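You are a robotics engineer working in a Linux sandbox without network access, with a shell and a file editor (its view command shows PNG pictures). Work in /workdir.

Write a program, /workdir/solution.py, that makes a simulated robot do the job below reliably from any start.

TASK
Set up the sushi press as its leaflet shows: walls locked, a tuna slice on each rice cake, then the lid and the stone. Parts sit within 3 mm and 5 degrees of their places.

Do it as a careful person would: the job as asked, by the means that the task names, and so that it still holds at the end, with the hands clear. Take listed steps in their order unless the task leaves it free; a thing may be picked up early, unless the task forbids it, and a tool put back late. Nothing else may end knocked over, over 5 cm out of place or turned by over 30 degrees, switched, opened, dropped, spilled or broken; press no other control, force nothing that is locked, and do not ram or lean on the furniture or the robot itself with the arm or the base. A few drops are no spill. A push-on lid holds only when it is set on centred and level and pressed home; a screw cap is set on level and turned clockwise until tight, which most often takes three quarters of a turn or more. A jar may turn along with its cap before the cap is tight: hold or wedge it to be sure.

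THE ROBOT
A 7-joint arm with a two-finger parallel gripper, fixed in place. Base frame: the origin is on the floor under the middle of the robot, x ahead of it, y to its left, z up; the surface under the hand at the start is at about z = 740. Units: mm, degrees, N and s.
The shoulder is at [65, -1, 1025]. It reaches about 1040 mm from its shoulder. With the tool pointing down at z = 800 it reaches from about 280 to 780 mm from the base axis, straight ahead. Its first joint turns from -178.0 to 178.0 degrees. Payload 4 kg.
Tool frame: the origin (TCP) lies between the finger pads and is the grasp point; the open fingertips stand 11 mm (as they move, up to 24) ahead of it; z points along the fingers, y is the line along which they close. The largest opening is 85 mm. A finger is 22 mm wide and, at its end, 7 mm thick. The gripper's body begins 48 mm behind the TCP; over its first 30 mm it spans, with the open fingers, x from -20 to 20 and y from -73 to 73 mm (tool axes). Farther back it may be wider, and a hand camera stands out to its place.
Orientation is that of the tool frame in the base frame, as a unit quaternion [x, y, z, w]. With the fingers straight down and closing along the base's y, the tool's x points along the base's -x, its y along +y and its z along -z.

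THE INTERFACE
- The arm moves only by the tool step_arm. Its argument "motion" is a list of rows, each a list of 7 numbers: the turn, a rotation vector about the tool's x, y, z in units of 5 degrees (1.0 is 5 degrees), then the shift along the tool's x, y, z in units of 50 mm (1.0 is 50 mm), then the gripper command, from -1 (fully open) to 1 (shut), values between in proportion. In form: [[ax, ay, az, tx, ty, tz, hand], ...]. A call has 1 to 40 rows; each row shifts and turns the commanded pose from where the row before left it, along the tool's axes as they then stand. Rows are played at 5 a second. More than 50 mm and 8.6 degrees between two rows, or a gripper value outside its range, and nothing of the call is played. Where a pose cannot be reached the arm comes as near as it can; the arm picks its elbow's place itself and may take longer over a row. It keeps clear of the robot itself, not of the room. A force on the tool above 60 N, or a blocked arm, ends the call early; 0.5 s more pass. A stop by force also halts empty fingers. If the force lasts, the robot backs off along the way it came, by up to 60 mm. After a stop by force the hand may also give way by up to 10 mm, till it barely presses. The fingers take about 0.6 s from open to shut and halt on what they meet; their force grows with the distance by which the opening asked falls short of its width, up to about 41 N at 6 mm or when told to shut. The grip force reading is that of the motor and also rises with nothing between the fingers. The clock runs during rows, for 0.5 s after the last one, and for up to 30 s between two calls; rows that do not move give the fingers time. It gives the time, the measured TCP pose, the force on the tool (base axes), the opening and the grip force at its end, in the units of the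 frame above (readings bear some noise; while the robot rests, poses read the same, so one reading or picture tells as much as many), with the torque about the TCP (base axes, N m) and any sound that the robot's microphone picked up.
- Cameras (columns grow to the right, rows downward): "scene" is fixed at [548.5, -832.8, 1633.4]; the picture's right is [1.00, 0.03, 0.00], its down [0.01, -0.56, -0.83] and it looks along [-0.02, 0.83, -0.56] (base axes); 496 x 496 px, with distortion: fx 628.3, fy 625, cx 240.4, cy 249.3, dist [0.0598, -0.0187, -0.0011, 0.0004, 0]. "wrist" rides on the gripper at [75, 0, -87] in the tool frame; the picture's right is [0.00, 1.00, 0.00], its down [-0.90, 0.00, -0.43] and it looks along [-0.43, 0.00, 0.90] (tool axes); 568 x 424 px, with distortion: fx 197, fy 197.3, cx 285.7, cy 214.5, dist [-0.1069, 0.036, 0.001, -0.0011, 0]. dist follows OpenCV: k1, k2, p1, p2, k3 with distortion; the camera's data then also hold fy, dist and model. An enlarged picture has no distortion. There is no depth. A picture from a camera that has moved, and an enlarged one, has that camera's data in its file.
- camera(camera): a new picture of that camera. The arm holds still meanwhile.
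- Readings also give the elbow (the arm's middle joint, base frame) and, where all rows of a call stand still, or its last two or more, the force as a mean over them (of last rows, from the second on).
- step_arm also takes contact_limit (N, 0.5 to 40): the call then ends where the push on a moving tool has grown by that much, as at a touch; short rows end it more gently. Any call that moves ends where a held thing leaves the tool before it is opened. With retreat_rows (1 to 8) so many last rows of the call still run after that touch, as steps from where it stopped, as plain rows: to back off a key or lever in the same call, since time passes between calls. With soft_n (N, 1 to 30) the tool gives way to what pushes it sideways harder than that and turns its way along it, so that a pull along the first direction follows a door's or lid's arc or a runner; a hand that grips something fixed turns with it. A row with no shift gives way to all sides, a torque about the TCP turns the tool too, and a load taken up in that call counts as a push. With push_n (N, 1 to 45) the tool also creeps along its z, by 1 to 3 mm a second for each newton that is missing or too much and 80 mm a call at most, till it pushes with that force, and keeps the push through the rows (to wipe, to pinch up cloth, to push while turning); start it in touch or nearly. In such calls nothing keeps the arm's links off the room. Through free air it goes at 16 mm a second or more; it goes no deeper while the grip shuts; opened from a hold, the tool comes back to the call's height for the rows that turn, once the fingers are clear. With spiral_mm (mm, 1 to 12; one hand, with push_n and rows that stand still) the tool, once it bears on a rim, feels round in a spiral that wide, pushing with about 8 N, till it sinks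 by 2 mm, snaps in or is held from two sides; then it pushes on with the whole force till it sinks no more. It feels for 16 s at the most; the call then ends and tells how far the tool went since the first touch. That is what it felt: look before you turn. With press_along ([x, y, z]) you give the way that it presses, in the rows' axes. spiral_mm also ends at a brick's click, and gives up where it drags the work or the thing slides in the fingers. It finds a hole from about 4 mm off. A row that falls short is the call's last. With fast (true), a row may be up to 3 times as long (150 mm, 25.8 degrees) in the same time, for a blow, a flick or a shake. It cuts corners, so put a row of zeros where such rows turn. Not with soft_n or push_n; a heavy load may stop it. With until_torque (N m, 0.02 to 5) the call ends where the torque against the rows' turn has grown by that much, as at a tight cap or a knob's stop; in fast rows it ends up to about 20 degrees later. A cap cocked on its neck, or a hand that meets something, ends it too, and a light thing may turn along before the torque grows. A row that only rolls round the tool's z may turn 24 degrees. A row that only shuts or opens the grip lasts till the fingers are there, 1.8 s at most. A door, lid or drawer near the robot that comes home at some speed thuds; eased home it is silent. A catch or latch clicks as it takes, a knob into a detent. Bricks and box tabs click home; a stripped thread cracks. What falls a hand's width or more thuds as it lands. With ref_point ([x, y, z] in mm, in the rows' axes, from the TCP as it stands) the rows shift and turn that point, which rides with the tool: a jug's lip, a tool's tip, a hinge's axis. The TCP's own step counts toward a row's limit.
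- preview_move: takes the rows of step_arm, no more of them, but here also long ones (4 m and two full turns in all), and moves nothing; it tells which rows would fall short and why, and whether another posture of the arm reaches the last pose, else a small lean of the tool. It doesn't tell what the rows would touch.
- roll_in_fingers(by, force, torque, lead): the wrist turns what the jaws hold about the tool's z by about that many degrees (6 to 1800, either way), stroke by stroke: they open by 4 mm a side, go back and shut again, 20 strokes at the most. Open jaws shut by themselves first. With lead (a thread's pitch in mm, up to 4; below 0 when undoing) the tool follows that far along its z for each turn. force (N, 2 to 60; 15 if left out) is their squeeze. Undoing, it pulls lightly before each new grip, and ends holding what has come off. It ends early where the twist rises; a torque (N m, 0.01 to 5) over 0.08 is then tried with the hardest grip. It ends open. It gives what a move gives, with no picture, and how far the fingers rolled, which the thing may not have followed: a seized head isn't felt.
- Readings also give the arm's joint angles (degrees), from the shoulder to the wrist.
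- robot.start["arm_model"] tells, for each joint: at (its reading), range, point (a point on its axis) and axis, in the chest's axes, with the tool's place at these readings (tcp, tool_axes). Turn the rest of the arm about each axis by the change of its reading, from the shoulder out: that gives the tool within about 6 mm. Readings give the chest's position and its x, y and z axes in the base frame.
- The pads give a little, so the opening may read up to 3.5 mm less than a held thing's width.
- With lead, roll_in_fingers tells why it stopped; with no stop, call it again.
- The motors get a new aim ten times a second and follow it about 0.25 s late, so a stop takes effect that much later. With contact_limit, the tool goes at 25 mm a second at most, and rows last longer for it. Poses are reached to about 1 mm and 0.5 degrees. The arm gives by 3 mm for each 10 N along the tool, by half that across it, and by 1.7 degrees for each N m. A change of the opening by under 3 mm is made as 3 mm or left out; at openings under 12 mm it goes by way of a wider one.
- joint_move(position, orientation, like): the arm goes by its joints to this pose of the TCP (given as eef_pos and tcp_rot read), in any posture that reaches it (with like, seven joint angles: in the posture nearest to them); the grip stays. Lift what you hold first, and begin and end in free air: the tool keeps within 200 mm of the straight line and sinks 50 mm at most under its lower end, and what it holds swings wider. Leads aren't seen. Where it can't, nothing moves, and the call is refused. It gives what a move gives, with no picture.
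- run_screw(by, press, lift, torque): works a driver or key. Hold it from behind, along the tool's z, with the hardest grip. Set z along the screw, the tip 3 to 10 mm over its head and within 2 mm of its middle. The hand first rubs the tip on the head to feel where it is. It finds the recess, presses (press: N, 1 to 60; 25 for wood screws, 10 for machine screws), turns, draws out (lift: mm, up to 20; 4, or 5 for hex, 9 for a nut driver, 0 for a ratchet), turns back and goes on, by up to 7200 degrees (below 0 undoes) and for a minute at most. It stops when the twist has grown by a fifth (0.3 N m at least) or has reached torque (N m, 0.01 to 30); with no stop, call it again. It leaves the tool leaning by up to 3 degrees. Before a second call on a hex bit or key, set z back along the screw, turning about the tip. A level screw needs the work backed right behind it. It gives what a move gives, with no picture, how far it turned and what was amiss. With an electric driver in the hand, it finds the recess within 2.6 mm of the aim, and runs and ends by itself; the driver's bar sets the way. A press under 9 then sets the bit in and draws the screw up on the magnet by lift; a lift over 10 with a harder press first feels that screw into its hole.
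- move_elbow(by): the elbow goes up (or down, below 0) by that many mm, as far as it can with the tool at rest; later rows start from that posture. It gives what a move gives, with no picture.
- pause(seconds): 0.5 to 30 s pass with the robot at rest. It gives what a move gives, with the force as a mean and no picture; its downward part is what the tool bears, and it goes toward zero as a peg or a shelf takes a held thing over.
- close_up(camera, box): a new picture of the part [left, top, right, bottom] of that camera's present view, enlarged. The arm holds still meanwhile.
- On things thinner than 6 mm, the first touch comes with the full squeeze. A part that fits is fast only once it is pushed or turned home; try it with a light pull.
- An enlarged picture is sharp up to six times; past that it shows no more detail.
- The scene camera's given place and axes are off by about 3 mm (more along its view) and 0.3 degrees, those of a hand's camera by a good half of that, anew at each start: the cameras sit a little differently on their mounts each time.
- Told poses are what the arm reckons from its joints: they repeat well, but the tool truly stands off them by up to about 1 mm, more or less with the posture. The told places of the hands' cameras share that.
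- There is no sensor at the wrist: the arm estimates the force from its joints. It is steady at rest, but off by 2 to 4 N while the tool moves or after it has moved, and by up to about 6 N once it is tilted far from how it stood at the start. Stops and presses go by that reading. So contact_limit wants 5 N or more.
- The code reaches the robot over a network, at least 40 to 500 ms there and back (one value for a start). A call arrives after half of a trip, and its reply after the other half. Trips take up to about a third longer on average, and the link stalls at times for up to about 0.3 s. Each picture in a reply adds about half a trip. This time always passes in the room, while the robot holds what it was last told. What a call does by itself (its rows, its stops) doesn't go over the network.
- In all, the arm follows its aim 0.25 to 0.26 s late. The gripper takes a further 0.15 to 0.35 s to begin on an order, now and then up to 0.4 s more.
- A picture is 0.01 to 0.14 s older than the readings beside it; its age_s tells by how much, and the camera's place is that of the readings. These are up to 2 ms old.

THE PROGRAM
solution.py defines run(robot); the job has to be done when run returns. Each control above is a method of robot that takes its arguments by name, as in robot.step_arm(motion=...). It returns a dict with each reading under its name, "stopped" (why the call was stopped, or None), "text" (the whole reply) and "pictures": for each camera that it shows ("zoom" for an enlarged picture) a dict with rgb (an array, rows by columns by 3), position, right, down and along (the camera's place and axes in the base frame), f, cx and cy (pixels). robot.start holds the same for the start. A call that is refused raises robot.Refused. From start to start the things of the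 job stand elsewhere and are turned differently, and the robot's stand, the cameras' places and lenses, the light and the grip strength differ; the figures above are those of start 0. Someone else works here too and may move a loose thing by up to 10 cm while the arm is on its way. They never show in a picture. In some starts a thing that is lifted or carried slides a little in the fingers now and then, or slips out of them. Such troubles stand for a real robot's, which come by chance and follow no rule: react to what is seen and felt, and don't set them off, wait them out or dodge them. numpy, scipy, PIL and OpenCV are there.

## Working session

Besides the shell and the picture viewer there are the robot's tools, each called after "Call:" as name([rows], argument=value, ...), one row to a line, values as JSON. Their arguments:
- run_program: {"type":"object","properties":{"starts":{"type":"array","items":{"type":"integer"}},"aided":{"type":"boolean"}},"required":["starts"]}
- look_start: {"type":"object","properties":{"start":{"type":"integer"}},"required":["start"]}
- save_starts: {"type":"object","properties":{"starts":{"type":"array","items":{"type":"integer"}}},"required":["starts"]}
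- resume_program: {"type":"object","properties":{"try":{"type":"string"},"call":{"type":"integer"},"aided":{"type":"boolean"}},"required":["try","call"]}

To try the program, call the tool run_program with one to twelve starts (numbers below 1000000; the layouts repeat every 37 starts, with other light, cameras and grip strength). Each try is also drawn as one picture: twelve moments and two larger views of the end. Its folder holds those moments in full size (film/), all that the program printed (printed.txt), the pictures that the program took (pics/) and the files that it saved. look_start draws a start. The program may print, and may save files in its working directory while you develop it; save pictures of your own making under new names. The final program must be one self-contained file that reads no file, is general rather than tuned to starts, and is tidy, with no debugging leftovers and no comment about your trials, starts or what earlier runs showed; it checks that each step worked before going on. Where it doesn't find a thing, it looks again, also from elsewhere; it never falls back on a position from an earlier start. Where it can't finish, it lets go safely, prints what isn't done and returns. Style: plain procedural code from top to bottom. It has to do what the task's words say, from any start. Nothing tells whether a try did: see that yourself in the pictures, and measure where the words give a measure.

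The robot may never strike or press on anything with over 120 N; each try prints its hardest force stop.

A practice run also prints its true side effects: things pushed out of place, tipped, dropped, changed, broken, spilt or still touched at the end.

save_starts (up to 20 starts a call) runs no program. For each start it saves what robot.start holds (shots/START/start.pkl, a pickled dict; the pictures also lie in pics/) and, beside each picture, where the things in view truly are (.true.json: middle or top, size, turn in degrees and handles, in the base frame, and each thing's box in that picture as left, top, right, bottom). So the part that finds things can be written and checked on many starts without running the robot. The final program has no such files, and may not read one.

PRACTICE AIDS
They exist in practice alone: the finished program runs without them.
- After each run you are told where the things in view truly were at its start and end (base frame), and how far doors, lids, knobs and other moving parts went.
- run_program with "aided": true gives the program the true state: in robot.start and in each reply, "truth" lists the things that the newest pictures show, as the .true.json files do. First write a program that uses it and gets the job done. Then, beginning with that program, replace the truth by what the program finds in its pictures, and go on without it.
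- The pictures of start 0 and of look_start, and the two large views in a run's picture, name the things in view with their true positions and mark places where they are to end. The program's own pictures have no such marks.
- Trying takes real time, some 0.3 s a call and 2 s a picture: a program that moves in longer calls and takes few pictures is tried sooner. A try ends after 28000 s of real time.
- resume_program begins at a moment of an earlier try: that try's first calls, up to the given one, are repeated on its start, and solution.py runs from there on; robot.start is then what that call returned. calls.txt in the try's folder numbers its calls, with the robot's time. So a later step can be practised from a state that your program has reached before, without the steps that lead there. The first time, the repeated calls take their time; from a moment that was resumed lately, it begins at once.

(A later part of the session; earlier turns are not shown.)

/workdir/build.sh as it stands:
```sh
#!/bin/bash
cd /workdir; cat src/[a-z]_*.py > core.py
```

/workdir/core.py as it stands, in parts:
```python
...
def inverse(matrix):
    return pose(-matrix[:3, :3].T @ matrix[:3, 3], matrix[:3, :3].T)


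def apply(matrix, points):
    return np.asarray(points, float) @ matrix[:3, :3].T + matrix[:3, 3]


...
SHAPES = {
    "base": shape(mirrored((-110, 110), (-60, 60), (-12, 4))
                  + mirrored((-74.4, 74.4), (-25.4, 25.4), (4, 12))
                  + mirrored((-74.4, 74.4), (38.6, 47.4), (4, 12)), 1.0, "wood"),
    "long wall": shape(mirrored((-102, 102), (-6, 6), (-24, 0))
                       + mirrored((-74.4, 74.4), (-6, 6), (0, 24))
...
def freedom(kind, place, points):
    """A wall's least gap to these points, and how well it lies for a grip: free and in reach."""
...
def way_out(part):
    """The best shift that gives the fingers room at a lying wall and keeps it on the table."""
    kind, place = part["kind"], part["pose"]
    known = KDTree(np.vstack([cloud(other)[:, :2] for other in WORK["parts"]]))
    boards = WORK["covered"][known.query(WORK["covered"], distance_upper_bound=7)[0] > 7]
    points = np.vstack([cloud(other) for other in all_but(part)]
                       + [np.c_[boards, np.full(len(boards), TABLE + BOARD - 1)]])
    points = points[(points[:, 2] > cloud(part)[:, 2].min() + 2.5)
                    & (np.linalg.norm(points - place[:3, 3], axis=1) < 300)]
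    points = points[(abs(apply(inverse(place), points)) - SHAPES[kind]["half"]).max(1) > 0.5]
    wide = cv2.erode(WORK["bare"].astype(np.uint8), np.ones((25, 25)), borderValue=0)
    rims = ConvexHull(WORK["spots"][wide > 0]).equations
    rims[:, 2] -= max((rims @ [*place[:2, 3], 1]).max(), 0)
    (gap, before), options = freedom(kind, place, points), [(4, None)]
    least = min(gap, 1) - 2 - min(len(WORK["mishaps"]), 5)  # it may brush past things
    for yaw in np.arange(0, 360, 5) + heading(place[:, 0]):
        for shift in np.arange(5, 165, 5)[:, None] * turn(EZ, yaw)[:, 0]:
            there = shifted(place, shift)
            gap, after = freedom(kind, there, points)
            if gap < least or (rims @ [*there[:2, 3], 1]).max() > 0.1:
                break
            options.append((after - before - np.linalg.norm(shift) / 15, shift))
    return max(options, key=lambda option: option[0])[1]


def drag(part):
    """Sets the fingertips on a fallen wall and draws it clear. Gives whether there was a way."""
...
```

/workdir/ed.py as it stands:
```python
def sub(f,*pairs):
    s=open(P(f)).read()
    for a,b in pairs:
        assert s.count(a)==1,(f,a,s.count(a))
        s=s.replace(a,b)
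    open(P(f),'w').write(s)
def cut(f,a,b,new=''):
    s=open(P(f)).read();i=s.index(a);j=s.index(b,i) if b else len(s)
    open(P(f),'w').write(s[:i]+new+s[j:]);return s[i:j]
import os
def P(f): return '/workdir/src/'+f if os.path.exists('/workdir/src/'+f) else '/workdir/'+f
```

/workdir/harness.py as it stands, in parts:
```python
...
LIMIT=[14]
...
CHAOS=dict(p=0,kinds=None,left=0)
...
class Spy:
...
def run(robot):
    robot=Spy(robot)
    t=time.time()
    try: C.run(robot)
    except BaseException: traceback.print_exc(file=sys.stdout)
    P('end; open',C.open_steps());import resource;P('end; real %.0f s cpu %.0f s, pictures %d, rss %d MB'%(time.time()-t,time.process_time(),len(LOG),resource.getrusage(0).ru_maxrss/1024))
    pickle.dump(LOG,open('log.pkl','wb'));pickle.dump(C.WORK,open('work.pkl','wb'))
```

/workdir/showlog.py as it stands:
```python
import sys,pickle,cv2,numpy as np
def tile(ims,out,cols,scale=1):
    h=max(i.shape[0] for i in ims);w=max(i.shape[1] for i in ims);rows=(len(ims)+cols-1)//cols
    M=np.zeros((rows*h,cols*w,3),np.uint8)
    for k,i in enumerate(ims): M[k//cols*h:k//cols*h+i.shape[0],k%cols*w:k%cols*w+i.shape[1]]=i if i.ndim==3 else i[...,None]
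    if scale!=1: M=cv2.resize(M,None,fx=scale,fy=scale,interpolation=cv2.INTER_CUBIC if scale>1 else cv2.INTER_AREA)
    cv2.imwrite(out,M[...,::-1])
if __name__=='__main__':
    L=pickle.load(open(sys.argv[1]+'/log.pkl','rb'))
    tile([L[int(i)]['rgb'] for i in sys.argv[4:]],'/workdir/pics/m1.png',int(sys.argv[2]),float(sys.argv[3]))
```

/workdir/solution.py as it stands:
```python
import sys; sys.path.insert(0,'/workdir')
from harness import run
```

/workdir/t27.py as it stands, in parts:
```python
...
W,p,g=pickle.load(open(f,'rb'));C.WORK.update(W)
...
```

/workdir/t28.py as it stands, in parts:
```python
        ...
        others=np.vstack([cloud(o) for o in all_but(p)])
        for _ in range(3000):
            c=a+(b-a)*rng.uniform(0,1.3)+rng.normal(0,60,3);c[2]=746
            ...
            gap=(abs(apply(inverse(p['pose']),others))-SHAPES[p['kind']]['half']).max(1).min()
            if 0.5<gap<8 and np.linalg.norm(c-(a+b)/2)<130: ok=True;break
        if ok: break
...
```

```bash
cd /workdir && python - <<'E'
from ed import *
sub('g_work.py',('freedom(kind, place, points), [(4, None)]','freedom(kind, place, points), [(-np.inf, None)]'),
('''            options.append((after - before - np.linalg.norm(shift) / 15, shift))
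''','''            if after > before + 5:
                options.append((after - np.linalg.norm(shift) / 15, shift))
'''))
s=open('t28.py').read().replace("if 0.5<gap<8 and","if 0.5<gap<8 and (n<1000 or (abs(apply(inverse(p['pose']),BD))-SHAPES[p['kind']]['half']).max(1).min()<4) and").replace("        for _ in range(3000):","        BD=W['covered'][KDTree(others[:,:2]).query(W['covered'])[0]>10];BD=np.c_[BD,np.full(len(BD),746)]\n        for _ in range(3000):")
open('t28.py','w').write(s)
E
./build.sh; awk 'length>100' core.py; export OMP_NUM_THREADS=1 OPENBLAS_NUM_THREADS=1; python t27.py | grep -v "^  "; (timeout 560 python t28.py 1000 100 > /tmp/m0.txt &  timeout 560 python t28.py 1100 100 > /tmp/m1.txt; wait); cat /tmp/m0.txt /tmp/m1.txt > /tmp/new.txt; awk '{print $2}' /tmp/new.txt | sort | uniq -c; grep -v " ok " /tmp/new.txt | cut -c1-150; grep -c drag /tmp/new.txt; grep -c "drag.*drag" /tmp/new.txt; grep -c "move"  /tmp/new.txt
```

```text
short wall [None, None, None, None, 1, None, 2, None, None, 0, None, None, None]
[16.27 90.43 -6.21] False
way_out None
0 None
1 None
2 [61.06 72.77  0.  ]
3 [61.06 72.77  0.  ]
[[-33.39 115.14  -6.21]
 [ 66.6  113.71  -6.21]
 [-34.07  67.15  -6.21]
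 [ 65.92  65.72  -6.2 ]]
    200 ok
28
3
4
```

Call:
resume_program(try="runs/043_start154", call=146)

```text
start 154: the program ran to its end; ended at 173 s after 0 calls; force stops 0; side effects: none; picture: runs/045_start154/film.png
truly, at the start (base frame, mm): press base middle [518.0, 319.0, 752.0], turned -129.0 degrees; long press wall middle [383.0, 515.0, 772.0], turned -46.0 degrees; short press wall middle [277.0, 496.0, 772.0], turned -46.0 degrees; long press wall middle [351.0, 484.0, 772.0], turned -46.0 degrees; short press wall middle [360.0, 410.0, 772.0], turned -46.0 degrees; rice cake middle [616.0, 52.0, 754.0], turned -30.0 degrees; tuna slice middle [685.0, 13.0, 749.0], turned -30.0 degrees; rice cake middle [651.0, 115.0, 754.0], turned -30.0 degrees; tuna slice middle [721.0, 75.0, 749.0], turned -30.0 degrees; rice cake middle [687.0, 178.0, 754.0], turned -30.0 degrees; tuna slice middle [756.0, 138.0, 749.0], turned -30.0 degrees; press lid middle [155.0, 479.0, 764.0], turned 144.0 degrees; press stone middle [311.0, 299.0, 770.0], turned -63.0 degrees; draining board middle [311.0, 446.0, 747.0], turned -46.0 degrees; sushi plate middle [686.0, 95.0, 744.0], turned -30.0 degrees
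truly, at the end (base frame, mm): press base middle [518.0, 319.0, 752.0], turned -129.0 degrees; long press wall middle [543.0, 299.0, 780.0], turned -129.0 degrees; short press wall middle [277.0, 496.0, 772.0], turned -46.0 degrees; long press wall middle [493.0, 339.0, 780.0], turned -129.0 degrees; short press wall middle [458.0, 388.0, 746.0], turned -130.0 degrees; rice cake middle [616.0, 52.0, 754.0], turned -30.0 degrees; tuna slice middle [685.0, 13.0, 749.0], turned -30.0 degrees; rice cake middle [651.0, 115.0, 754.0], turned -30.0 degrees; tuna slice middle [721.0, 75.0, 749.0], turned -30.0 degrees; rice cake middle [687.0, 178.0, 754.0], turned -30.0 degrees; tuna slice middle [756.0, 138.0, 749.0], turned -30.0 degrees; press lid middle [155.0, 479.0, 764.0], turned 144.0 degrees; press stone middle [311.0, 299.0, 770.0], turned -63.0 degrees; draining board middle [311.0, 446.0, 747.0], turned -46.0 degrees; sushi plate middle [686.0, 95.0, 744.0], turned -30.0 degrees; box leaflet middle [638.0, 623.0, 873.0], turned -45.0 degrees
Traceback (most recent call last):
  File "/workdir/harness.py", line 127, in run
    try: C.run(robot)
         ~~~~~^^^^^^^
  File "/workdir/core.py", line 1740, in run
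    calibrate(find_things())
              ~~~~~~~~~~~^^
  File "/workdir/core.py", line 1280, in find_things
    pictures = {name: robot.start["pictures"][name] for name in ("scene", "wrist")}
                      ~~~~~~~~~~~~~~~~~~~~~~~^^^^^^
KeyError: 'scene'
```

```bash
cd /workdir && python - <<'E'
from ed import *
sub('harness.py',('''    robot=Spy(robot)
''','''    robot=Spy(robot)
    if 'scene' not in robot.start.get('pictures',{}):
        st=dict(robot.pause(seconds=.5));st['pictures']={n:robot.camera(camera=n)['pictures'][n] for n in ('scene','wrist')};robot.start=st
'''))
E
```

```text
(no output)
```

Call:
resume_program(try="runs/043_start154", call=146)

```text
start 154: the program ran to its end; ended at 817 s after 552 calls; force stops 0; side effects: none; picture: runs/046_start154/film.png
truly, at the start (base frame, mm): press base middle [518.0, 319.0, 752.0], turned -129.0 degrees; long press wall middle [383.0, 515.0, 772.0], turned -46.0 degrees; short press wall middle [277.0, 496.0, 772.0], turned -46.0 degrees; long press wall middle [351.0, 484.0, 772.0], turned -46.0 degrees; short press wall middle [360.0, 410.0, 772.0], turned -46.0 degrees; rice cake middle [616.0, 52.0, 754.0], turned -30.0 degrees; tuna slice middle [685.0, 13.0, 749.0], turned -30.0 degrees; rice cake middle [651.0, 115.0, 754.0], turned -30.0 degrees; tuna slice middle [721.0, 75.0, 749.0], turned -30.0 degrees; rice cake middle [687.0, 178.0, 754.0], turned -30.0 degrees; tuna slice middle [756.0, 138.0, 749.0], turned -30.0 degrees; press lid middle [155.0, 479.0, 764.0], turned 144.0 degrees; press stone middle [311.0, 299.0, 770.0], turned -63.0 degrees; draining board middle [311.0, 446.0, 747.0], turned -46.0 degrees; sushi plate middle [686.0,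 95.0, 744.0], turned -30.0 degrees
truly, at the end (base frame, mm): press base middle [518.0, 319.0, 752.0], turned -129.0 degrees; long press wall middle [543.0, 298.0, 780.0], turned -129.0 degrees; short press wall middle [570.0, 381.0, 780.0], turned 141.0 degrees; long press wall middle [493.0, 338.0, 780.0], turned -129.0 degrees; short press wall middle [467.0, 256.0, 780.0], turned -39.0 degrees; press lid middle [519.0, 319.0, 812.0], turned 51.0 degrees; press stone middle [519.0, 319.0, 833.0], turned -129.0 degrees; draining board middle [312.0, 446.0, 747.0], turned -46.0 degrees; sushi plate middle [686.0, 95.0, 744.0], turned -30.0 degrees
[274] Trying again: the short wall had to be drawn clear
[550] Trying again: the rice cake isn't where it was
```

```bash
cd /workdir && cp core.py backup_v10.py && cat solution.py && grep -n "WAYOUT" -B3 -A22 runs/046_start154/log.txt | cut -c1-170 | grep -v "^[0-9]*-       " | head -40; sed -n '/^def freedom/,/^def sits_right/p' core.py
```

```text
import sys; sys.path.insert(0,'/workdir')
from harness import run
17-[ 251.9] inspect long wall True [543.91 298.85 780.38] yaw 50.72 tilt 0.00 s0.92
18-[ 255.9] inspect short wall True [459.14 387.31 746.79] yaw 49.38 tilt 90.00 s0.78
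19-[ 255.9] plan None cpu 2.8 None
20:[ 255.9] WAYOUT [61.85 72.1   0.  ]
21-[ 266.8]   feel short 7.06 side [-0.44 -0.65 -7.07] F [-0.4, 0.6, 1.7] stopped in row 5: the force on the tool changed by as much as was asked; the commanded pose now 
22-[ 273.7] DRAG
23-Trying again: the short wall had to be drawn clear
24-[ 284.4]   press True [518.34 318.64 751.86] yaw 50.78 tilt 0.01 s0.91
25-[ 284.4] look_near [520.99 459.41 746.79] cpu 49
37-[ 284.4] missing []
38-[ 318.6] inspect short wall True [522.2  461.16 747.  ] yaw -130.62 tilt 90.00 s0.88
39-[ 318.6] plan False cpu 2.5 cost 24.1 lack 0.7 width 48 open 66 release 60 lift 0.0 grip [-14.   -17.01   0.  ] from [ 45. 667. 764.   0.  -0.   4.] to [ 14. 439. 763.
40-[ 330.5]   feel short 0.12 side [ 0.63 -0.53 -0.13] F [-1.0, 0.4, 0.6] 
41-[ 330.5]   hover [522.41 460.85 746.96] yaw -130.64 tilt 90.00 s0.94  joints [ 41.  66. -10.  49.  10.  66.  -1.]
42-[ 332.2]   opening 0 -> 48.0 34.1
def freedom(kind, place, points):
    """A wall's least gap to these points, and how well it lies for a grip: free and in reach."""
    local = apply(inverse(place), points)
    gaps = (abs(local) - SHAPES[kind]["half"]).max(1)
    beside = max(gaps[abs(local[:, 0] - at) < 25].min(initial=22) for at in HOLDS[kind][0][3])
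    strain = max(abs(np.linalg.norm(place[:2, 3] - SHOULDER[:2]) - 520) - 130, 0) / 4
    return gaps.min(initial=22), gaps.min(initial=22) + beside - strain


def way_out(part):
    """The best shift that gives the fingers room at a lying wall and keeps it on the table."""
    kind, place = part["kind"], part["pose"]
    known = KDTree(np.vstack([cloud(other)[:, :2] for other in WORK["parts"]]))
    boards = WORK["covered"][known.query(WORK["covered"], distance_upper_bound=7)[0] > 7]
    points = np.vstack([cloud(other) for other in all_but(part)]
                       + [np.c_[boards, np.full(len(boards), TABLE + BOARD - 1)]])
    points = points[(points[:, 2] > cloud(part)[:, 2].min() + 2.5)
                    & (np.linalg.norm(points - place[:3, 3], axis=1) < 300)]
    points = points[(abs(apply(inverse(place), points)) - SHAPES[kind]["half"]).max(1) > 0.5]
    wide = cv2.erode(WORK["bare"].astype(np.uint8), np.ones((25, 25)), borderValue=0)
    rims = ConvexHull(WORK["spots"][wide > 0]).equations
    rims[:, 2] -= max((rims @ [*place[:2, 3], 1]).max(), 0)
    (gap, before), options = freedom(kind, place, points), [(-np.inf, None)]
    least = min(gap, 1) - 2 - min(len(WORK["mishaps"]), 5)  # it may brush past things
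    for yaw in np.arange(0, 360, 5) + heading(place[:, 0]):
        for shift in np.arange(5, 165, 5)[:, None] * turn(EZ, yaw)[:, 0]:
            there = shifted(place, shift)
            gap, after = freedom(kind, there, points)
            if gap < least or (rims @ [*there[:2, 3], 1]).max() > 0.1:
                break
            if after > before + 5:
                options.append((after - np.linalg.norm(shift) / 15, shift))
    return max(options, key=lambda option: option[0])[1]


def drag(part):
    """Sets the fingertips on a fallen wall and draws it clear. Gives whether there was a way."""
    on_base = is_astray(part) and cloud(part)[:, 2].min() > TABLE + 10
    if "wall" not in part["kind"] or abs(part["pose"][2, 1]) < 0.5 or on_base or WORK["drags"] > 3:
        return False
    faces, shift = SHAPES[part["kind"]]["faces"], way_out(part)
    top = apply(part["pose"], faces[faces[:, 1] @ part["pose"][2, :3] > 0.49, 0]).mean(0)
    tools = [pose(top + fingertip(26) * EZ, turn(EZ, heading(part["pose"][:, 0]) + yaw) @ DOWN)
             for yaw in (90, -90, 0, 180)]
    others = np.vstack([cloud(other) for other in all_but(part)])
    costs = [posture_cost(tool) + 2 * (k > 1) + needed_lift(tool, 26, 26, others) ** 2
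             for k, tool in enumerate(tools)]
    if shift is None or min(costs) > 25:
        return False
    tool, ARM["opening"] = tools[np.argmin(costs)], 26.0
    travel(tool @ BACK)
    settle(shifted(tool, 12 * EZ), 1)
    feel_to(shifted(tool, -8 * EZ), 6)
    play(straight(tool_pose(), shifted(tool_pose(), shift), 4), push_n=10)
    follow(straight(tool_pose(), shifted(tool_pose(), 45 * EZ), 12))
    part["pose"] = shifted(part["pose"], shift)
    WORK["drags"] += 1
    return True


def sits_right(part, step):
```

```bash
cd /workdir && cat > solution.py <<'E'
import sys; sys.path.insert(0,'/workdir')
import harness
from harness import run
harness.CHAOS.update(p=.9,left=4,kinds=['long wall','short wall'],press=.35);harness.LIMIT[0]=30
E
cp solution.py solution_walls.py
```

```text
(no output)
```

Call:
run_program(starts=[157,158,159,160,161,162])

```text
start 157: the program ran to its end; ended at 872 s after 732 calls; force stops 0; side effects: none; picture: runs/047_start157/film.png
truly, at the start (base frame, mm): press base middle [547.0, 377.0, 752.0], turned 8.0 degrees; long press wall middle [395.0, 592.0, 772.0], turned -47.0 degrees; short press wall middle [198.0, 618.0, 750.0], turned 86.0 degrees; long press wall middle [362.0, 562.0, 772.0], turned -47.0 degrees; short press wall middle [370.0, 487.0, 772.0], turned -47.0 degrees; rice cake middle [577.0, 153.0, 754.0], turned -51.0 degrees; tuna slice middle [628.0, 90.0, 749.0], turned -51.0 degrees; rice cake middle [633.0, 198.0, 754.0], turned -51.0 degrees; tuna slice middle [684.0, 136.0, 749.0], turned -51.0 degrees; rice cake middle [689.0, 243.0, 754.0], turned -51.0 degrees; tuna slice middle [739.0, 181.0, 749.0], turned -51.0 degrees; press lid middle [155.0, 540.0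, 764.0], turned -45.0 degrees; press stone middle [316.0, 389.0, 770.0], turned 16.0 degrees; sushi plate middle [658.0, 167.0, 744.0], turned -51.0 degrees
truly, at the end (base frame, mm): press base middle [548.0, 377.0, 752.0], turned 8.0 degrees; long press wall middle [544.0, 409.0, 780.0], turned -171.0 degrees; short press wall middle [468.0, 365.0, 780.0], turned -82.0 degrees; long press wall middle [552.0, 346.0, 780.0], turned -171.0 degrees; short press wall middle [628.0, 389.0, 780.0], turned -82.0 degrees; press lid middle [548.0, 377.0, 812.0], turned 8.0 degrees; press stone middle [548.0, 378.0, 833.0], turned 8.0 degrees; sushi plate middle [658.0, 167.0, 744.0], turned -51.0 degrees; draining board middle [327.0, 526.0, 747.0], turned -49.0 degrees
[108] Trying again: the held thing left the tool
[186] Trying again: the held thing left the tool
[331] Trying again: the short wall isn't where it was
[419] Trying again: the held thing left the tool

start 158: the program ran to its end; ended at 887 s after 708 calls; force stops 0; side effects: none; picture: runs/047_start158/film.png
truly, at the start (base frame, mm): press base middle [577.0, 331.0, 752.0], turned 157.0 degrees; long press wall middle [446.0, 583.0, 772.0], turned -51.0 degrees; short press wall middle [338.0, 572.0, 772.0], turned -51.0 degrees; long press wall middle [411.0, 554.0, 772.0], turned -51.0 degrees; short press wall middle [414.0, 480.0, 772.0], turned -51.0 degrees; rice cake middle [666.0, 143.0, 754.0], turned -52.0 degrees; tuna slice middle [716.0, 80.0, 749.0], turned -52.0 degrees; rice cake middle [723.0, 188.0, 754.0], turned -52.0 degrees; tuna slice middle [772.0, 125.0, 749.0], turned -52.0 degrees; rice cake middle [779.0, 232.0, 754.0], turned -52.0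 degrees; tuna slice middle [829.0, 169.0, 749.0], turned -52.0 degrees; press lid middle [257.0, 515.0, 765.0], turned -155.0 degrees; press stone middle [368.0, 410.0, 770.0], turned 39.0 degrees; draining board middle [368.0, 520.0, 747.0], turned -51.0 degrees; grinder nut middle [154.0, 734.0, 893.0], turned -45.0 degrees
truly, at the end (base frame, mm): press base middle [578.0, 331.0, 752.0], turned 157.0 degrees; long press wall middle [591.0, 361.0, 780.0], turned 157.0 degrees; short press wall middle [653.0, 299.0, 780.0], turned -113.0 degrees; long press wall middle [565.0, 302.0, 780.0], turned 157.0 degrees; short press wall middle [504.0, 363.0, 780.0], turned -113.0 degrees; rice cake middle [624.0, 311.0, 774.0], turned -23.0 degrees; press lid middle [578.0, 332.0, 812.0], turned 157.0 degrees; press stone middle [578.0, 332.0, 833.0], turned -23.0 degrees; sushi plate middle [748.0, 156.0, 744.0], turned -52.0 degrees; draining board middle [370.0, 522.0, 747.0], turned -51.0 degrees
[105] Trying again: the held thing left the tool
[263] Trying again: the held thing left the tool
[344] Trying again: the held thing left the tool
[443] Trying again: the held thing left the tool

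start 159: the program ran to its end; ended at 751 s after 673 calls; force stops 0; side effects: none; picture: runs/047_start159/film.png
truly, at the start (base frame, mm): press base middle [613.0, 255.0, 752.0], turned 110.0 degrees; long press wall middle [454.0, 506.0, 772.0], turned -45.0 degrees; short press wall middle [248.0, 498.0, 764.0], turned -143.0 degrees; long press wall middle [342.0, 530.0, 772.0], turned -45.0 degrees; short press wall middle [432.0, 400.0, 772.0], turned -45.0 degrees; rice cake middle [664.0, 8.0, 754.0], turned -36.0 degrees; tuna slice middle [729.0, -38.0, 749.0], turned -36.0 degrees; rice cake middle [706.0, 67.0, 754.0], turned -36.0 degrees; tuna slice middle [771.0, 20.0, 749.0], turned -36.0 degrees; rice cake middle [748.0, 125.0, 754.0], turned -36.0 degrees; tuna slice middle [813.0, 79.0, 749.0], turned -36.0 degrees; press lid middle [283.0, 395.0, 765.0], turned -135.0 degrees; press stone middle [406.0, 311.0, 770.0], turned -4.0 degrees; draining board middle [383.0, 436.0, 747.0], turned -45.0 degrees
truly, at the end (base frame, mm): press base middle [619.0, 255.0, 752.0], turned 110.0 degrees; long press wall middle [589.0, 243.0, 780.0], turned -70.0 degrees; short press wall middle [646.0, 178.0, 780.0], turned -159.0 degrees; long press wall middle [649.0, 266.0, 780.0], turned -70.0 degrees; short press wall middle [591.0, 331.0, 780.0], turned 20.0 degrees; rice cake middle [636.0, 207.0, 774.0], turned 20.0 degrees; press lid middle [619.0, 254.0, 812.0], turned 110.0 degrees; press stone middle [619.0, 255.0, 833.0], turned 110.0 degrees; sushi plate middle [739.0, 44.0, 744.0], turned -36.0 degrees; draining board middle [383.0, 436.0, 747.0], turned -45.0 degrees
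[137] Trying again: the held thing left the tool
[173] Trying again: the long wall had to be drawn clear
[321] Trying again: stopped in row 5: the held thing left the tool; the commanded pose is now th
[413] Trying again: the held thing left the tool

start 160: the program ran to its end; ended at 569 s after 533 calls; force stops 0; side effects: none; picture: runs/047_start160/film.png
truly, at the start (base frame, mm): press base middle [438.0, 283.0, 752.0], turned -149.0 degrees; long press wall middle [352.0, 542.0, 772.0], turned -49.0 degrees; short press wall middle [171.0, 372.0, 764.0], turned -47.0 degrees; long press wall middle [318.0, 512.0, 772.0], turned -49.0 degrees; short press wall middle [323.0, 437.0, 772.0], turned -49.0 degrees; rice cake middle [532.0, 131.0, 754.0], turned -59.0 degrees; tuna slice middle [573.0, 62.0, 749.0], turned -59.0 degrees; rice cake middle [594.0, 168.0, 754.0], turned -59.0 degrees; tuna slice middle [635.0, 99.0, 749.0], turned -59.0 degrees; rice cake middle [656.0, 205.0, 754.0], turned -59.0 degrees; tuna slice middle [697.0, 136.0, 749.0], turned -59.0 degrees; press lid middle [142.0, 540.0, 763.0], turned 138.0 degrees; press stone middle [312.0, 332.0, 767.0], turned 40.0 degrees; draining board middle [276.0, 476.0, 747.0], turned -49.0 degrees; grinder head middle [48.0, 699.0, 865.0], turned -45.0 degrees
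truly, at the end (base frame, mm): press base middle [439.0, 283.0, 752.0], turned -149.0 degrees; long press wall middle [455.0, 255.0, 780.0], turned -150.0 degrees; short press wall middle [369.0, 241.0, 780.0], turned -59.0 degrees; long press wall middle [423.0, 310.0, 780.0], turned -150.0 degrees; short press wall middle [509.0, 324.0, 780.0], turned -59.0 degrees; press lid middle [439.0, 284.0, 812.0], turned 30.0 degrees; press stone middle [439.0, 283.0, 833.0], turned 31.0 degrees; draining board middle [276.0, 477.0, 747.0], turned -49.0 degrees; sushi plate middle [614.0, 133.0, 744.0], turned -59.0 degrees
[104] Trying again: the held thing left the tool
[148] Trying again: the held thing left the tool

start 161: the program ran to its end; ended at 1276 s after 908 calls; force stops 0; side effects: none; picture: runs/047_start161/film.png
truly, at the start (base frame, mm): press base middle [520.0, 383.0, 752.0], turned 161.0 degrees; long press wall middle [361.0, 650.0, 772.0], turned -40.0 degrees; short press wall middle [257.0, 620.0, 772.0], turned -40.0 degrees; long press wall middle [332.0, 616.0, 772.0], turned -40.0 degrees; short press wall middle [349.0, 542.0, 772.0], turned -40.0 degrees; rice cake middle [597.0, 162.0, 754.0], turned -49.0 degrees; tuna slice middle [649.0, 102.0, 749.0], turned -49.0 degrees; rice cake middle [651.0, 209.0, 754.0], turned -49.0 degrees; tuna slice middle [704.0, 149.0, 749.0], turned -49.0 degrees; rice cake middle [706.0, 256.0, 754.0], turned -49.0 degrees; tuna slice middle [758.0, 196.0, 749.0], turned -49.0 degrees; press lid middle [198.0, 607.0, 765.0], turned 142.0 degrees; press stone middle [257.0, 438.0, 770.0], turned 86.0 degrees; draining board middle [297.0, 574.0, 747.0], turned -40.0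 degrees
truly, at the end (base frame, mm): press base middle [521.0, 384.0, 752.0], turned 161.0 degrees; long press wall middle [531.0, 414.0, 780.0], turned 161.0 degrees; short press wall middle [444.0, 409.0, 780.0], turned -109.0 degrees; long press wall middle [511.0, 353.0, 780.0], turned 161.0 degrees; short press wall middle [598.0, 357.0, 780.0], turned 71.0 degrees; press lid middle [522.0, 384.0, 812.0], turned 161.0 degrees; press stone middle [521.0, 383.0, 833.0], turned -19.0 degrees; sushi plate middle [678.0, 179.0, 744.0], turned -49.0 degrees; draining board middle [297.0, 574.0, 747.0], turned -39.0 degrees
[117] Trying again: the held thing left the tool
[216] Trying again: the held thing left the tool
[400] Trying again: the held thing left the tool
[570] Trying again: the held thing left the tool
[612] Trying again: the short wall had to be drawn clear
[788] Trying again: stopped in row 7: the held thing left the tool; the commanded pose is now th
[952] Trying again: the rice cake doesn't show in the fingers
[993] Trying again: the rice cake isn't where it was

start 162: the program ran to its end; ended at 862 s after 694 calls; force stops 0; side effects: none; picture: runs/047_start162/film.png
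truly, at the start (base frame, mm): press base middle [581.0, 332.0, 752.0], turned -139.0 degrees; long press wall middle [453.0, 539.0, 772.0], turned -44.0 degrees; short press wall middle [347.0, 515.0, 772.0], turned -44.0 degrees; long press wall middle [422.0, 507.0, 772.0], turned -44.0 degrees; short press wall middle [434.0, 433.0, 772.0], turned -44.0 degrees; rice cake middle [670.0, 78.0, 754.0], turned -53.0 degrees; tuna slice middle [718.0, 15.0, 749.0], turned -53.0 degrees; rice cake middle [727.0, 122.0, 754.0], turned -53.0 degrees; tuna slice middle [776.0, 59.0, 749.0], turned -53.0 degrees; rice cake middle [784.0, 166.0, 754.0], turned -53.0 degrees; tuna slice middle [833.0, 103.0, 749.0], turned -53.0 degrees; press lid middle [265.0, 467.0, 765.0], turned 145.0 degrees; press stone middle [397.0, 357.0, 770.0], turned 46.0 degrees
truly, at the end (base frame, mm): press base middle [581.0, 332.0, 752.0], turned -138.0 degrees; long press wall middle [560.0, 355.0, 780.0], turned -138.0 degrees; short press wall middle [521.0, 277.0, 780.0], turned 132.0 degrees; long press wall middle [603.0, 308.0, 780.0], turned -138.0 degrees; short press wall middle [642.0, 385.0, 780.0], turned -48.0 degrees; press lid middle [582.0, 332.0, 812.0], turned 42.0 degrees; press stone middle [582.0, 332.0, 833.0], turned 41.0 degrees; draining board middle [383.0, 467.0, 747.0], turned -44.0 degrees; sushi plate middle [751.0, 91.0, 744.0], turned -53.0 degrees
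[113] Trying again: the held thing left the tool
[192] Trying again: the long wall had to be drawn clear
[261] Trying again: the held thing left the tool
[426] Trying again: the held thing left the tool
```

```bash
cd /workdir && ./build.sh && cp core.py solution.py && cmp core.py backup_v10.py && grep -c harness solution.py; wc -l solution.py
```

```text
0
1748 solution.py
```

Call:
run_program(starts=[163,164,165,166,167,168])

```text
start 163: the program ran to its end; ended at 575 s after 490 calls; force stops 0; side effects: none; picture: runs/048_start163/film.png
truly, at the start (base frame, mm): press base middle [481.0, 345.0, 752.0], turned -53.0 degrees; long press wall middle [337.0, 607.0, 772.0], turned -50.0 degrees; short press wall middle [225.0, 480.0, 772.0], turned -148.0 degrees; long press wall middle [303.0, 578.0, 772.0], turned -50.0 degrees; short press wall middle [307.0, 503.0, 772.0], turned -50.0 degrees; rice cake middle [568.0, 164.0, 754.0], turned -41.0 degrees; tuna slice middle [628.0, 111.0, 749.0], turned -41.0 degrees; rice cake middle [616.0, 218.0, 754.0], turned -41.0 degrees; tuna slice middle [676.0, 165.0, 749.0], turned -41.0 degrees; rice cake middle [664.0, 272.0, 754.0], turned -41.0 degrees; tuna slice middle [724.0, 219.0, 749.0], turned -41.0 degrees; press lid middle [131.0, 588.0, 765.0], turned -87.0 degrees; press stone middle [289.0, 420.0, 770.0], turned -7.0 degrees; sushi plate middle [646.0, 192.0, 744.0], turned -41.0 degrees
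truly, at the end (base frame, mm): press base middle [481.0, 345.0, 752.0], turned -53.0 degrees; long press wall middle [506.0, 364.0, 780.0], turned -53.0 degrees; short press wall middle [530.0, 280.0, 780.0], turned -143.0 degrees; long press wall middle [455.0, 325.0, 780.0], turned -53.0 degrees; short press wall middle [431.0, 409.0, 780.0], turned -143.0 degrees; rice cake middle [482.0, 345.0, 774.0], turned 37.0 degrees; tuna slice middle [450.0, 386.0, 789.0], turned -53.0 degrees; press lid middle [480.0, 344.0, 812.0], turned -53.0 degrees; press stone middle [480.0, 345.0, 833.0], turned 127.0 degrees; draining board middle [260.0, 542.0, 747.0], turned -50.0 degrees; sushi plate middle [646.0, 192.0, 744.0], turned -41.0 degrees
Trying again: the fingers met something beside the tuna slice

start 164: the program ran to its end; ended at 694 s after 514 calls; force stops 0; side effects: none; picture: runs/048_start164/film.png
truly, at the start (base frame, mm): press base middle [569.0, 356.0, 752.0], turned -48.0 degrees; long press wall middle [423.0, 575.0, 772.0], turned -42.0 degrees; short press wall middle [318.0, 547.0, 772.0], turned -42.0 degrees; long press wall middle [393.0, 541.0, 772.0], turned -42.0 degrees; short press wall middle [408.0, 468.0, 772.0], turned -42.0 degrees; rice cake middle [635.0, 173.0, 754.0], turned -45.0 degrees; tuna slice middle [692.0, 117.0, 749.0], turned -45.0 degrees; rice cake middle [686.0, 224.0, 754.0], turned -45.0 degrees; tuna slice middle [743.0, 168.0, 749.0], turned -45.0 degrees; rice cake middle [737.0, 275.0, 754.0], turned -45.0 degrees; tuna slice middle [793.0, 219.0, 749.0], turned -45.0 degrees; press lid middle [274.0, 448.0, 765.0], turned 133.0 degrees; press stone middle [399.0, 353.0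, 769.0], turned -80.0 degrees; grinder nut middle [154.0, 734.0, 893.0], turned -45.0 degrees; grinder head middle [154.0, 734.0, 865.0], turned -45.0 degrees; draining board middle [357.0, 500.0, 747.0], turned -42.0 degrees
truly, at the end (base frame, mm): press base middle [570.0, 356.0, 752.0], turned -48.0 degrees; long press wall middle [594.0, 378.0, 780.0], turned 132.0 degrees; short press wall middle [625.0, 296.0, 780.0], turned -139.0 degrees; long press wall middle [546.0, 335.0, 780.0], turned 132.0 degrees; short press wall middle [516.0, 417.0, 780.0], turned 42.0 degrees; rice cake middle [537.0, 394.0, 774.0], turned -48.0 degrees; press lid middle [570.0, 356.0, 812.0], turned 131.0 degrees; press stone middle [570.0, 356.0, 833.0], turned 132.0 degrees; draining board middle [357.0, 500.0, 747.0], turned -42.0 degrees; sushi plate middle [714.0, 196.0, 744.0], turned -45.0 degrees
Trying again: the rice cake doesn't show in the fingers

start 165: the program ran to its end; ended at 559 s after 471 calls; force stops 0; side effects: none; picture: runs/048_start165/film.png
truly, at the start (base frame, mm): press base middle [480.0, 386.0, 752.0], turned -167.0 degrees; long press wall middle [341.0, 614.0, 772.0], turned -52.0 degrees; short press wall middle [234.0, 606.0, 772.0], turned -52.0 degrees; long press wall middle [306.0, 587.0, 772.0], turned -52.0 degrees; short press wall middle [308.0, 512.0, 772.0], turned -52.0 degrees; rice cake middle [569.0, 187.0, 754.0], turned -39.0 degrees; tuna slice middle [631.0, 136.0, 749.0], turned -39.0 degrees; rice cake middle [614.0, 243.0, 754.0], turned -39.0 degrees; tuna slice middle [676.0, 192.0, 749.0], turned -39.0 degrees; rice cake middle [659.0, 298.0, 754.0], turned -39.0 degrees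; tuna slice middle [722.0, 248.0, 749.0], turned -39.0 degrees; press lid middle [173.0, 542.0, 765.0], turned 165.0 degrees; press stone middle [260.0, 442.0, 770.0], turned 38.0 degrees; draining board middle [263.0, 553.0, 747.0], turned -52.0 degrees; grinder nut middle [83.0, 805.0, 893.0], turned -45.0 degrees; grinder head middle [83.0, 805.0, 865.0], turned -45.0 degrees
truly, at the end (base frame, mm): press base middle [480.0, 386.0, 752.0], turned -167.0 degrees; long press wall middle [473.0, 418.0, 780.0], turned -167.0 degrees; short press wall middle [401.0, 369.0, 780.0], turned -77.0 degrees; long press wall middle [487.0, 355.0, 780.0], turned -167.0 degrees; short press wall middle [560.0, 405.0, 780.0], turned -77.0 degrees; tuna slice middle [529.0, 397.0, 789.0], turned -77.0 degrees; press lid middle [480.0, 386.0, 812.0], turned -167.0 degrees; press stone middle [481.0, 386.0, 833.0], turned 13.0 degrees; sushi plate middle [645.0, 217.0, 744.0], turned -39.0 degrees; draining board middle [263.0, 552.0, 747.0], turned -52.0 degrees

start 166: the program ran to its end; ended at 589 s after 498 calls; force stops 0; side effects: none; picture: runs/048_start166/film.png
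truly, at the start (base frame, mm): press base middle [623.0, 290.0, 752.0], turned -60.0 degrees; long press wall middle [472.0, 519.0, 772.0], turned -43.0 degrees; short press wall middle [332.0, 584.0, 764.0], turned 32.0 degrees; long press wall middle [441.0, 486.0, 772.0], turned -43.0 degrees; short press wall middle [454.0, 412.0, 772.0], turned -43.0 degrees; rice cake middle [682.0, 34.0, 754.0], turned -33.0 degrees; tuna slice middle [749.0, -10.0, 749.0], turned -33.0 degrees; rice cake middle [721.0, 95.0, 754.0], turned -33.0 degrees; tuna slice middle [788.0, 50.0, 749.0], turned -33.0 degrees; rice cake middle [761.0, 155.0, 754.0], turned -33.0 degrees; tuna slice middle [828.0, 111.0, 749.0], turned -33.0 degrees; press lid middle [304.0, 389.0, 765.0], turned 166.0 degrees; press stone middle [400.0, 298.0, 770.0], turned -160.0 degrees; draining board middle [404.0, 446.0, 747.0], turned -43.0 degrees; grinder nut middle [190.0, 699.0, 893.0], turned -45.0 degrees; grinder head middle [190.0, 699.0, 865.0], turned -45.0 degrees
truly, at the end (base frame, mm): press base middle [623.0, 290.0, 752.0], turned -60.0 degrees; long press wall middle [651.0, 306.0, 780.0], turned 119.0 degrees; short press wall middle [663.0, 220.0, 780.0], turned 30.0 degrees; long press wall middle [595.0, 275.0, 780.0], turned 119.0 degrees; short press wall middle [583.0, 361.0, 780.0], turned 30.0 degrees; rice cake middle [649.0, 246.0, 774.0], turned 28.0 degrees; press lid middle [624.0, 291.0, 812.0], turned 120.0 degrees; press stone middle [623.0, 290.0, 833.0], turned -60.0 degrees; sushi plate middle [755.0, 73.0, 744.0], turned -33.0 degrees; draining board middle [404.0, 446.0, 747.0], turned -43.0 degrees
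Trying again: the rice cake isn't where it was

start 167: the program ran to its end; ended at 671 s after 572 calls; force stops 0; side effects: none; picture: runs/048_start167/film.png
truly, at the start (base frame, mm): press base middle [596.0, 149.0, 752.0], turned -163.0 degrees; long press wall middle [478.0, 419.0, 772.0], turned -56.0 degrees; short press wall middle [370.0, 419.0, 772.0], turned -56.0 degrees; long press wall middle [440.0, 394.0, 772.0], turned -56.0 degrees; short press wall middle [437.0, 319.0, 772.0], turned -56.0 degrees; rice cake middle [645.0, -48.0, 754.0], turned -42.0 degrees; tuna slice middle [705.0, -102.0, 749.0], turned -42.0 degrees; rice cake middle [693.0, 5.0, 754.0], turned -42.0 degrees; tuna slice middle [753.0, -48.0, 749.0], turned -42.0 degrees; rice cake middle [741.0, 59.0, 754.0], turned -42.0 degrees; tuna slice middle [801.0, 5.0, 749.0], turned -42.0 degrees; press lid middle [207.0, 366.0, 761.0], turned -95.0 degrees; press stone middle [368.0, 210.0, 770.0], turned -166.0 degrees; sushi plate middle [723.0, -22.0, 744.0], turned -42.0 degrees
truly, at the end (base frame, mm): press base middle [598.0, 150.0, 752.0], turned -163.0 degrees; long press wall middle [589.0, 180.0, 780.0], turned -163.0 degrees; short press wall middle [521.0, 125.0, 780.0], turned -73.0 degrees; long press wall middle [607.0, 119.0, 780.0], turned -163.0 degrees; short press wall middle [676.0, 174.0, 780.0], turned 107.0 degrees; press lid middle [598.0, 149.0, 812.0], turned -163.0 degrees; press stone middle [597.0, 150.0, 833.0], turned -163.0 degrees; draining board middle [395.0, 363.0, 747.0], turned -56.0 degrees; sushi plate middle [723.0, -22.0, 744.0], turned -42.0 degrees
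Trying again: stopped in row 6: the held thing left the tool; the commanded pose is now the measured one

start 168: the program ran to its end; ended at 527 s after 503 calls; force stops 0; side effects: none; picture: runs/048_start168/film.png
truly, at the start (base frame, mm): press base middle [495.0, 268.0, 752.0], turned 80.0 degrees; long press wall middle [370.0, 504.0, 772.0], turned -45.0 degrees; short press wall middle [264.0, 483.0, 772.0], turned -45.0 degrees; long press wall middle [338.0, 472.0, 772.0], turned -45.0 degrees; short press wall middle [349.0, 398.0, 772.0], turned -45.0 degrees; rice cake middle [570.0, 72.0, 754.0], turned -43.0 degrees; tuna slice middle [629.0, 17.0, 749.0], turned -43.0 degrees; rice cake middle [620.0, 124.0, 754.0], turned -43.0 degrees; tuna slice middle [678.0, 69.0, 749.0], turned -43.0 degrees; rice cake middle [669.0, 176.0, 754.0], turned -43.0 degrees; tuna slice middle [727.0, 121.0, 749.0], turned -43.0 degrees; press lid middle [176.0, 415.0, 765.0], turned -134.0 degrees; press stone middle [264.0, 332.0, 770.0], turned -18.0 degrees; sushi plate middle [649.0, 96.0, 744.0], turned -43.0 degrees
truly, at the end (base frame, mm): press base middle [496.0, 268.0, 752.0], turned 80.0 degrees; long press wall middle [527.0, 262.0, 780.0], turned -100.0 degrees; short press wall middle [482.0, 188.0, 780.0], turned 170.0 degrees; long press wall middle [464.0, 274.0, 780.0], turned -100.0 degrees; short press wall middle [509.0, 348.0, 780.0], turned 170.0 degrees; tuna slice middle [487.0, 217.0, 789.0], turned -100.0 degrees; press lid middle [496.0, 268.0, 812.0], turned 80.0 degrees; press stone middle [494.0, 268.0, 833.0], turned 79.0 degrees; sushi plate middle [649.0, 97.0, 744.0], turned -43.0 degrees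; draining board middle [299.0, 433.0, 747.0], turned -45.0 degrees
Trying again: the fingers met something beside the rice cake
```

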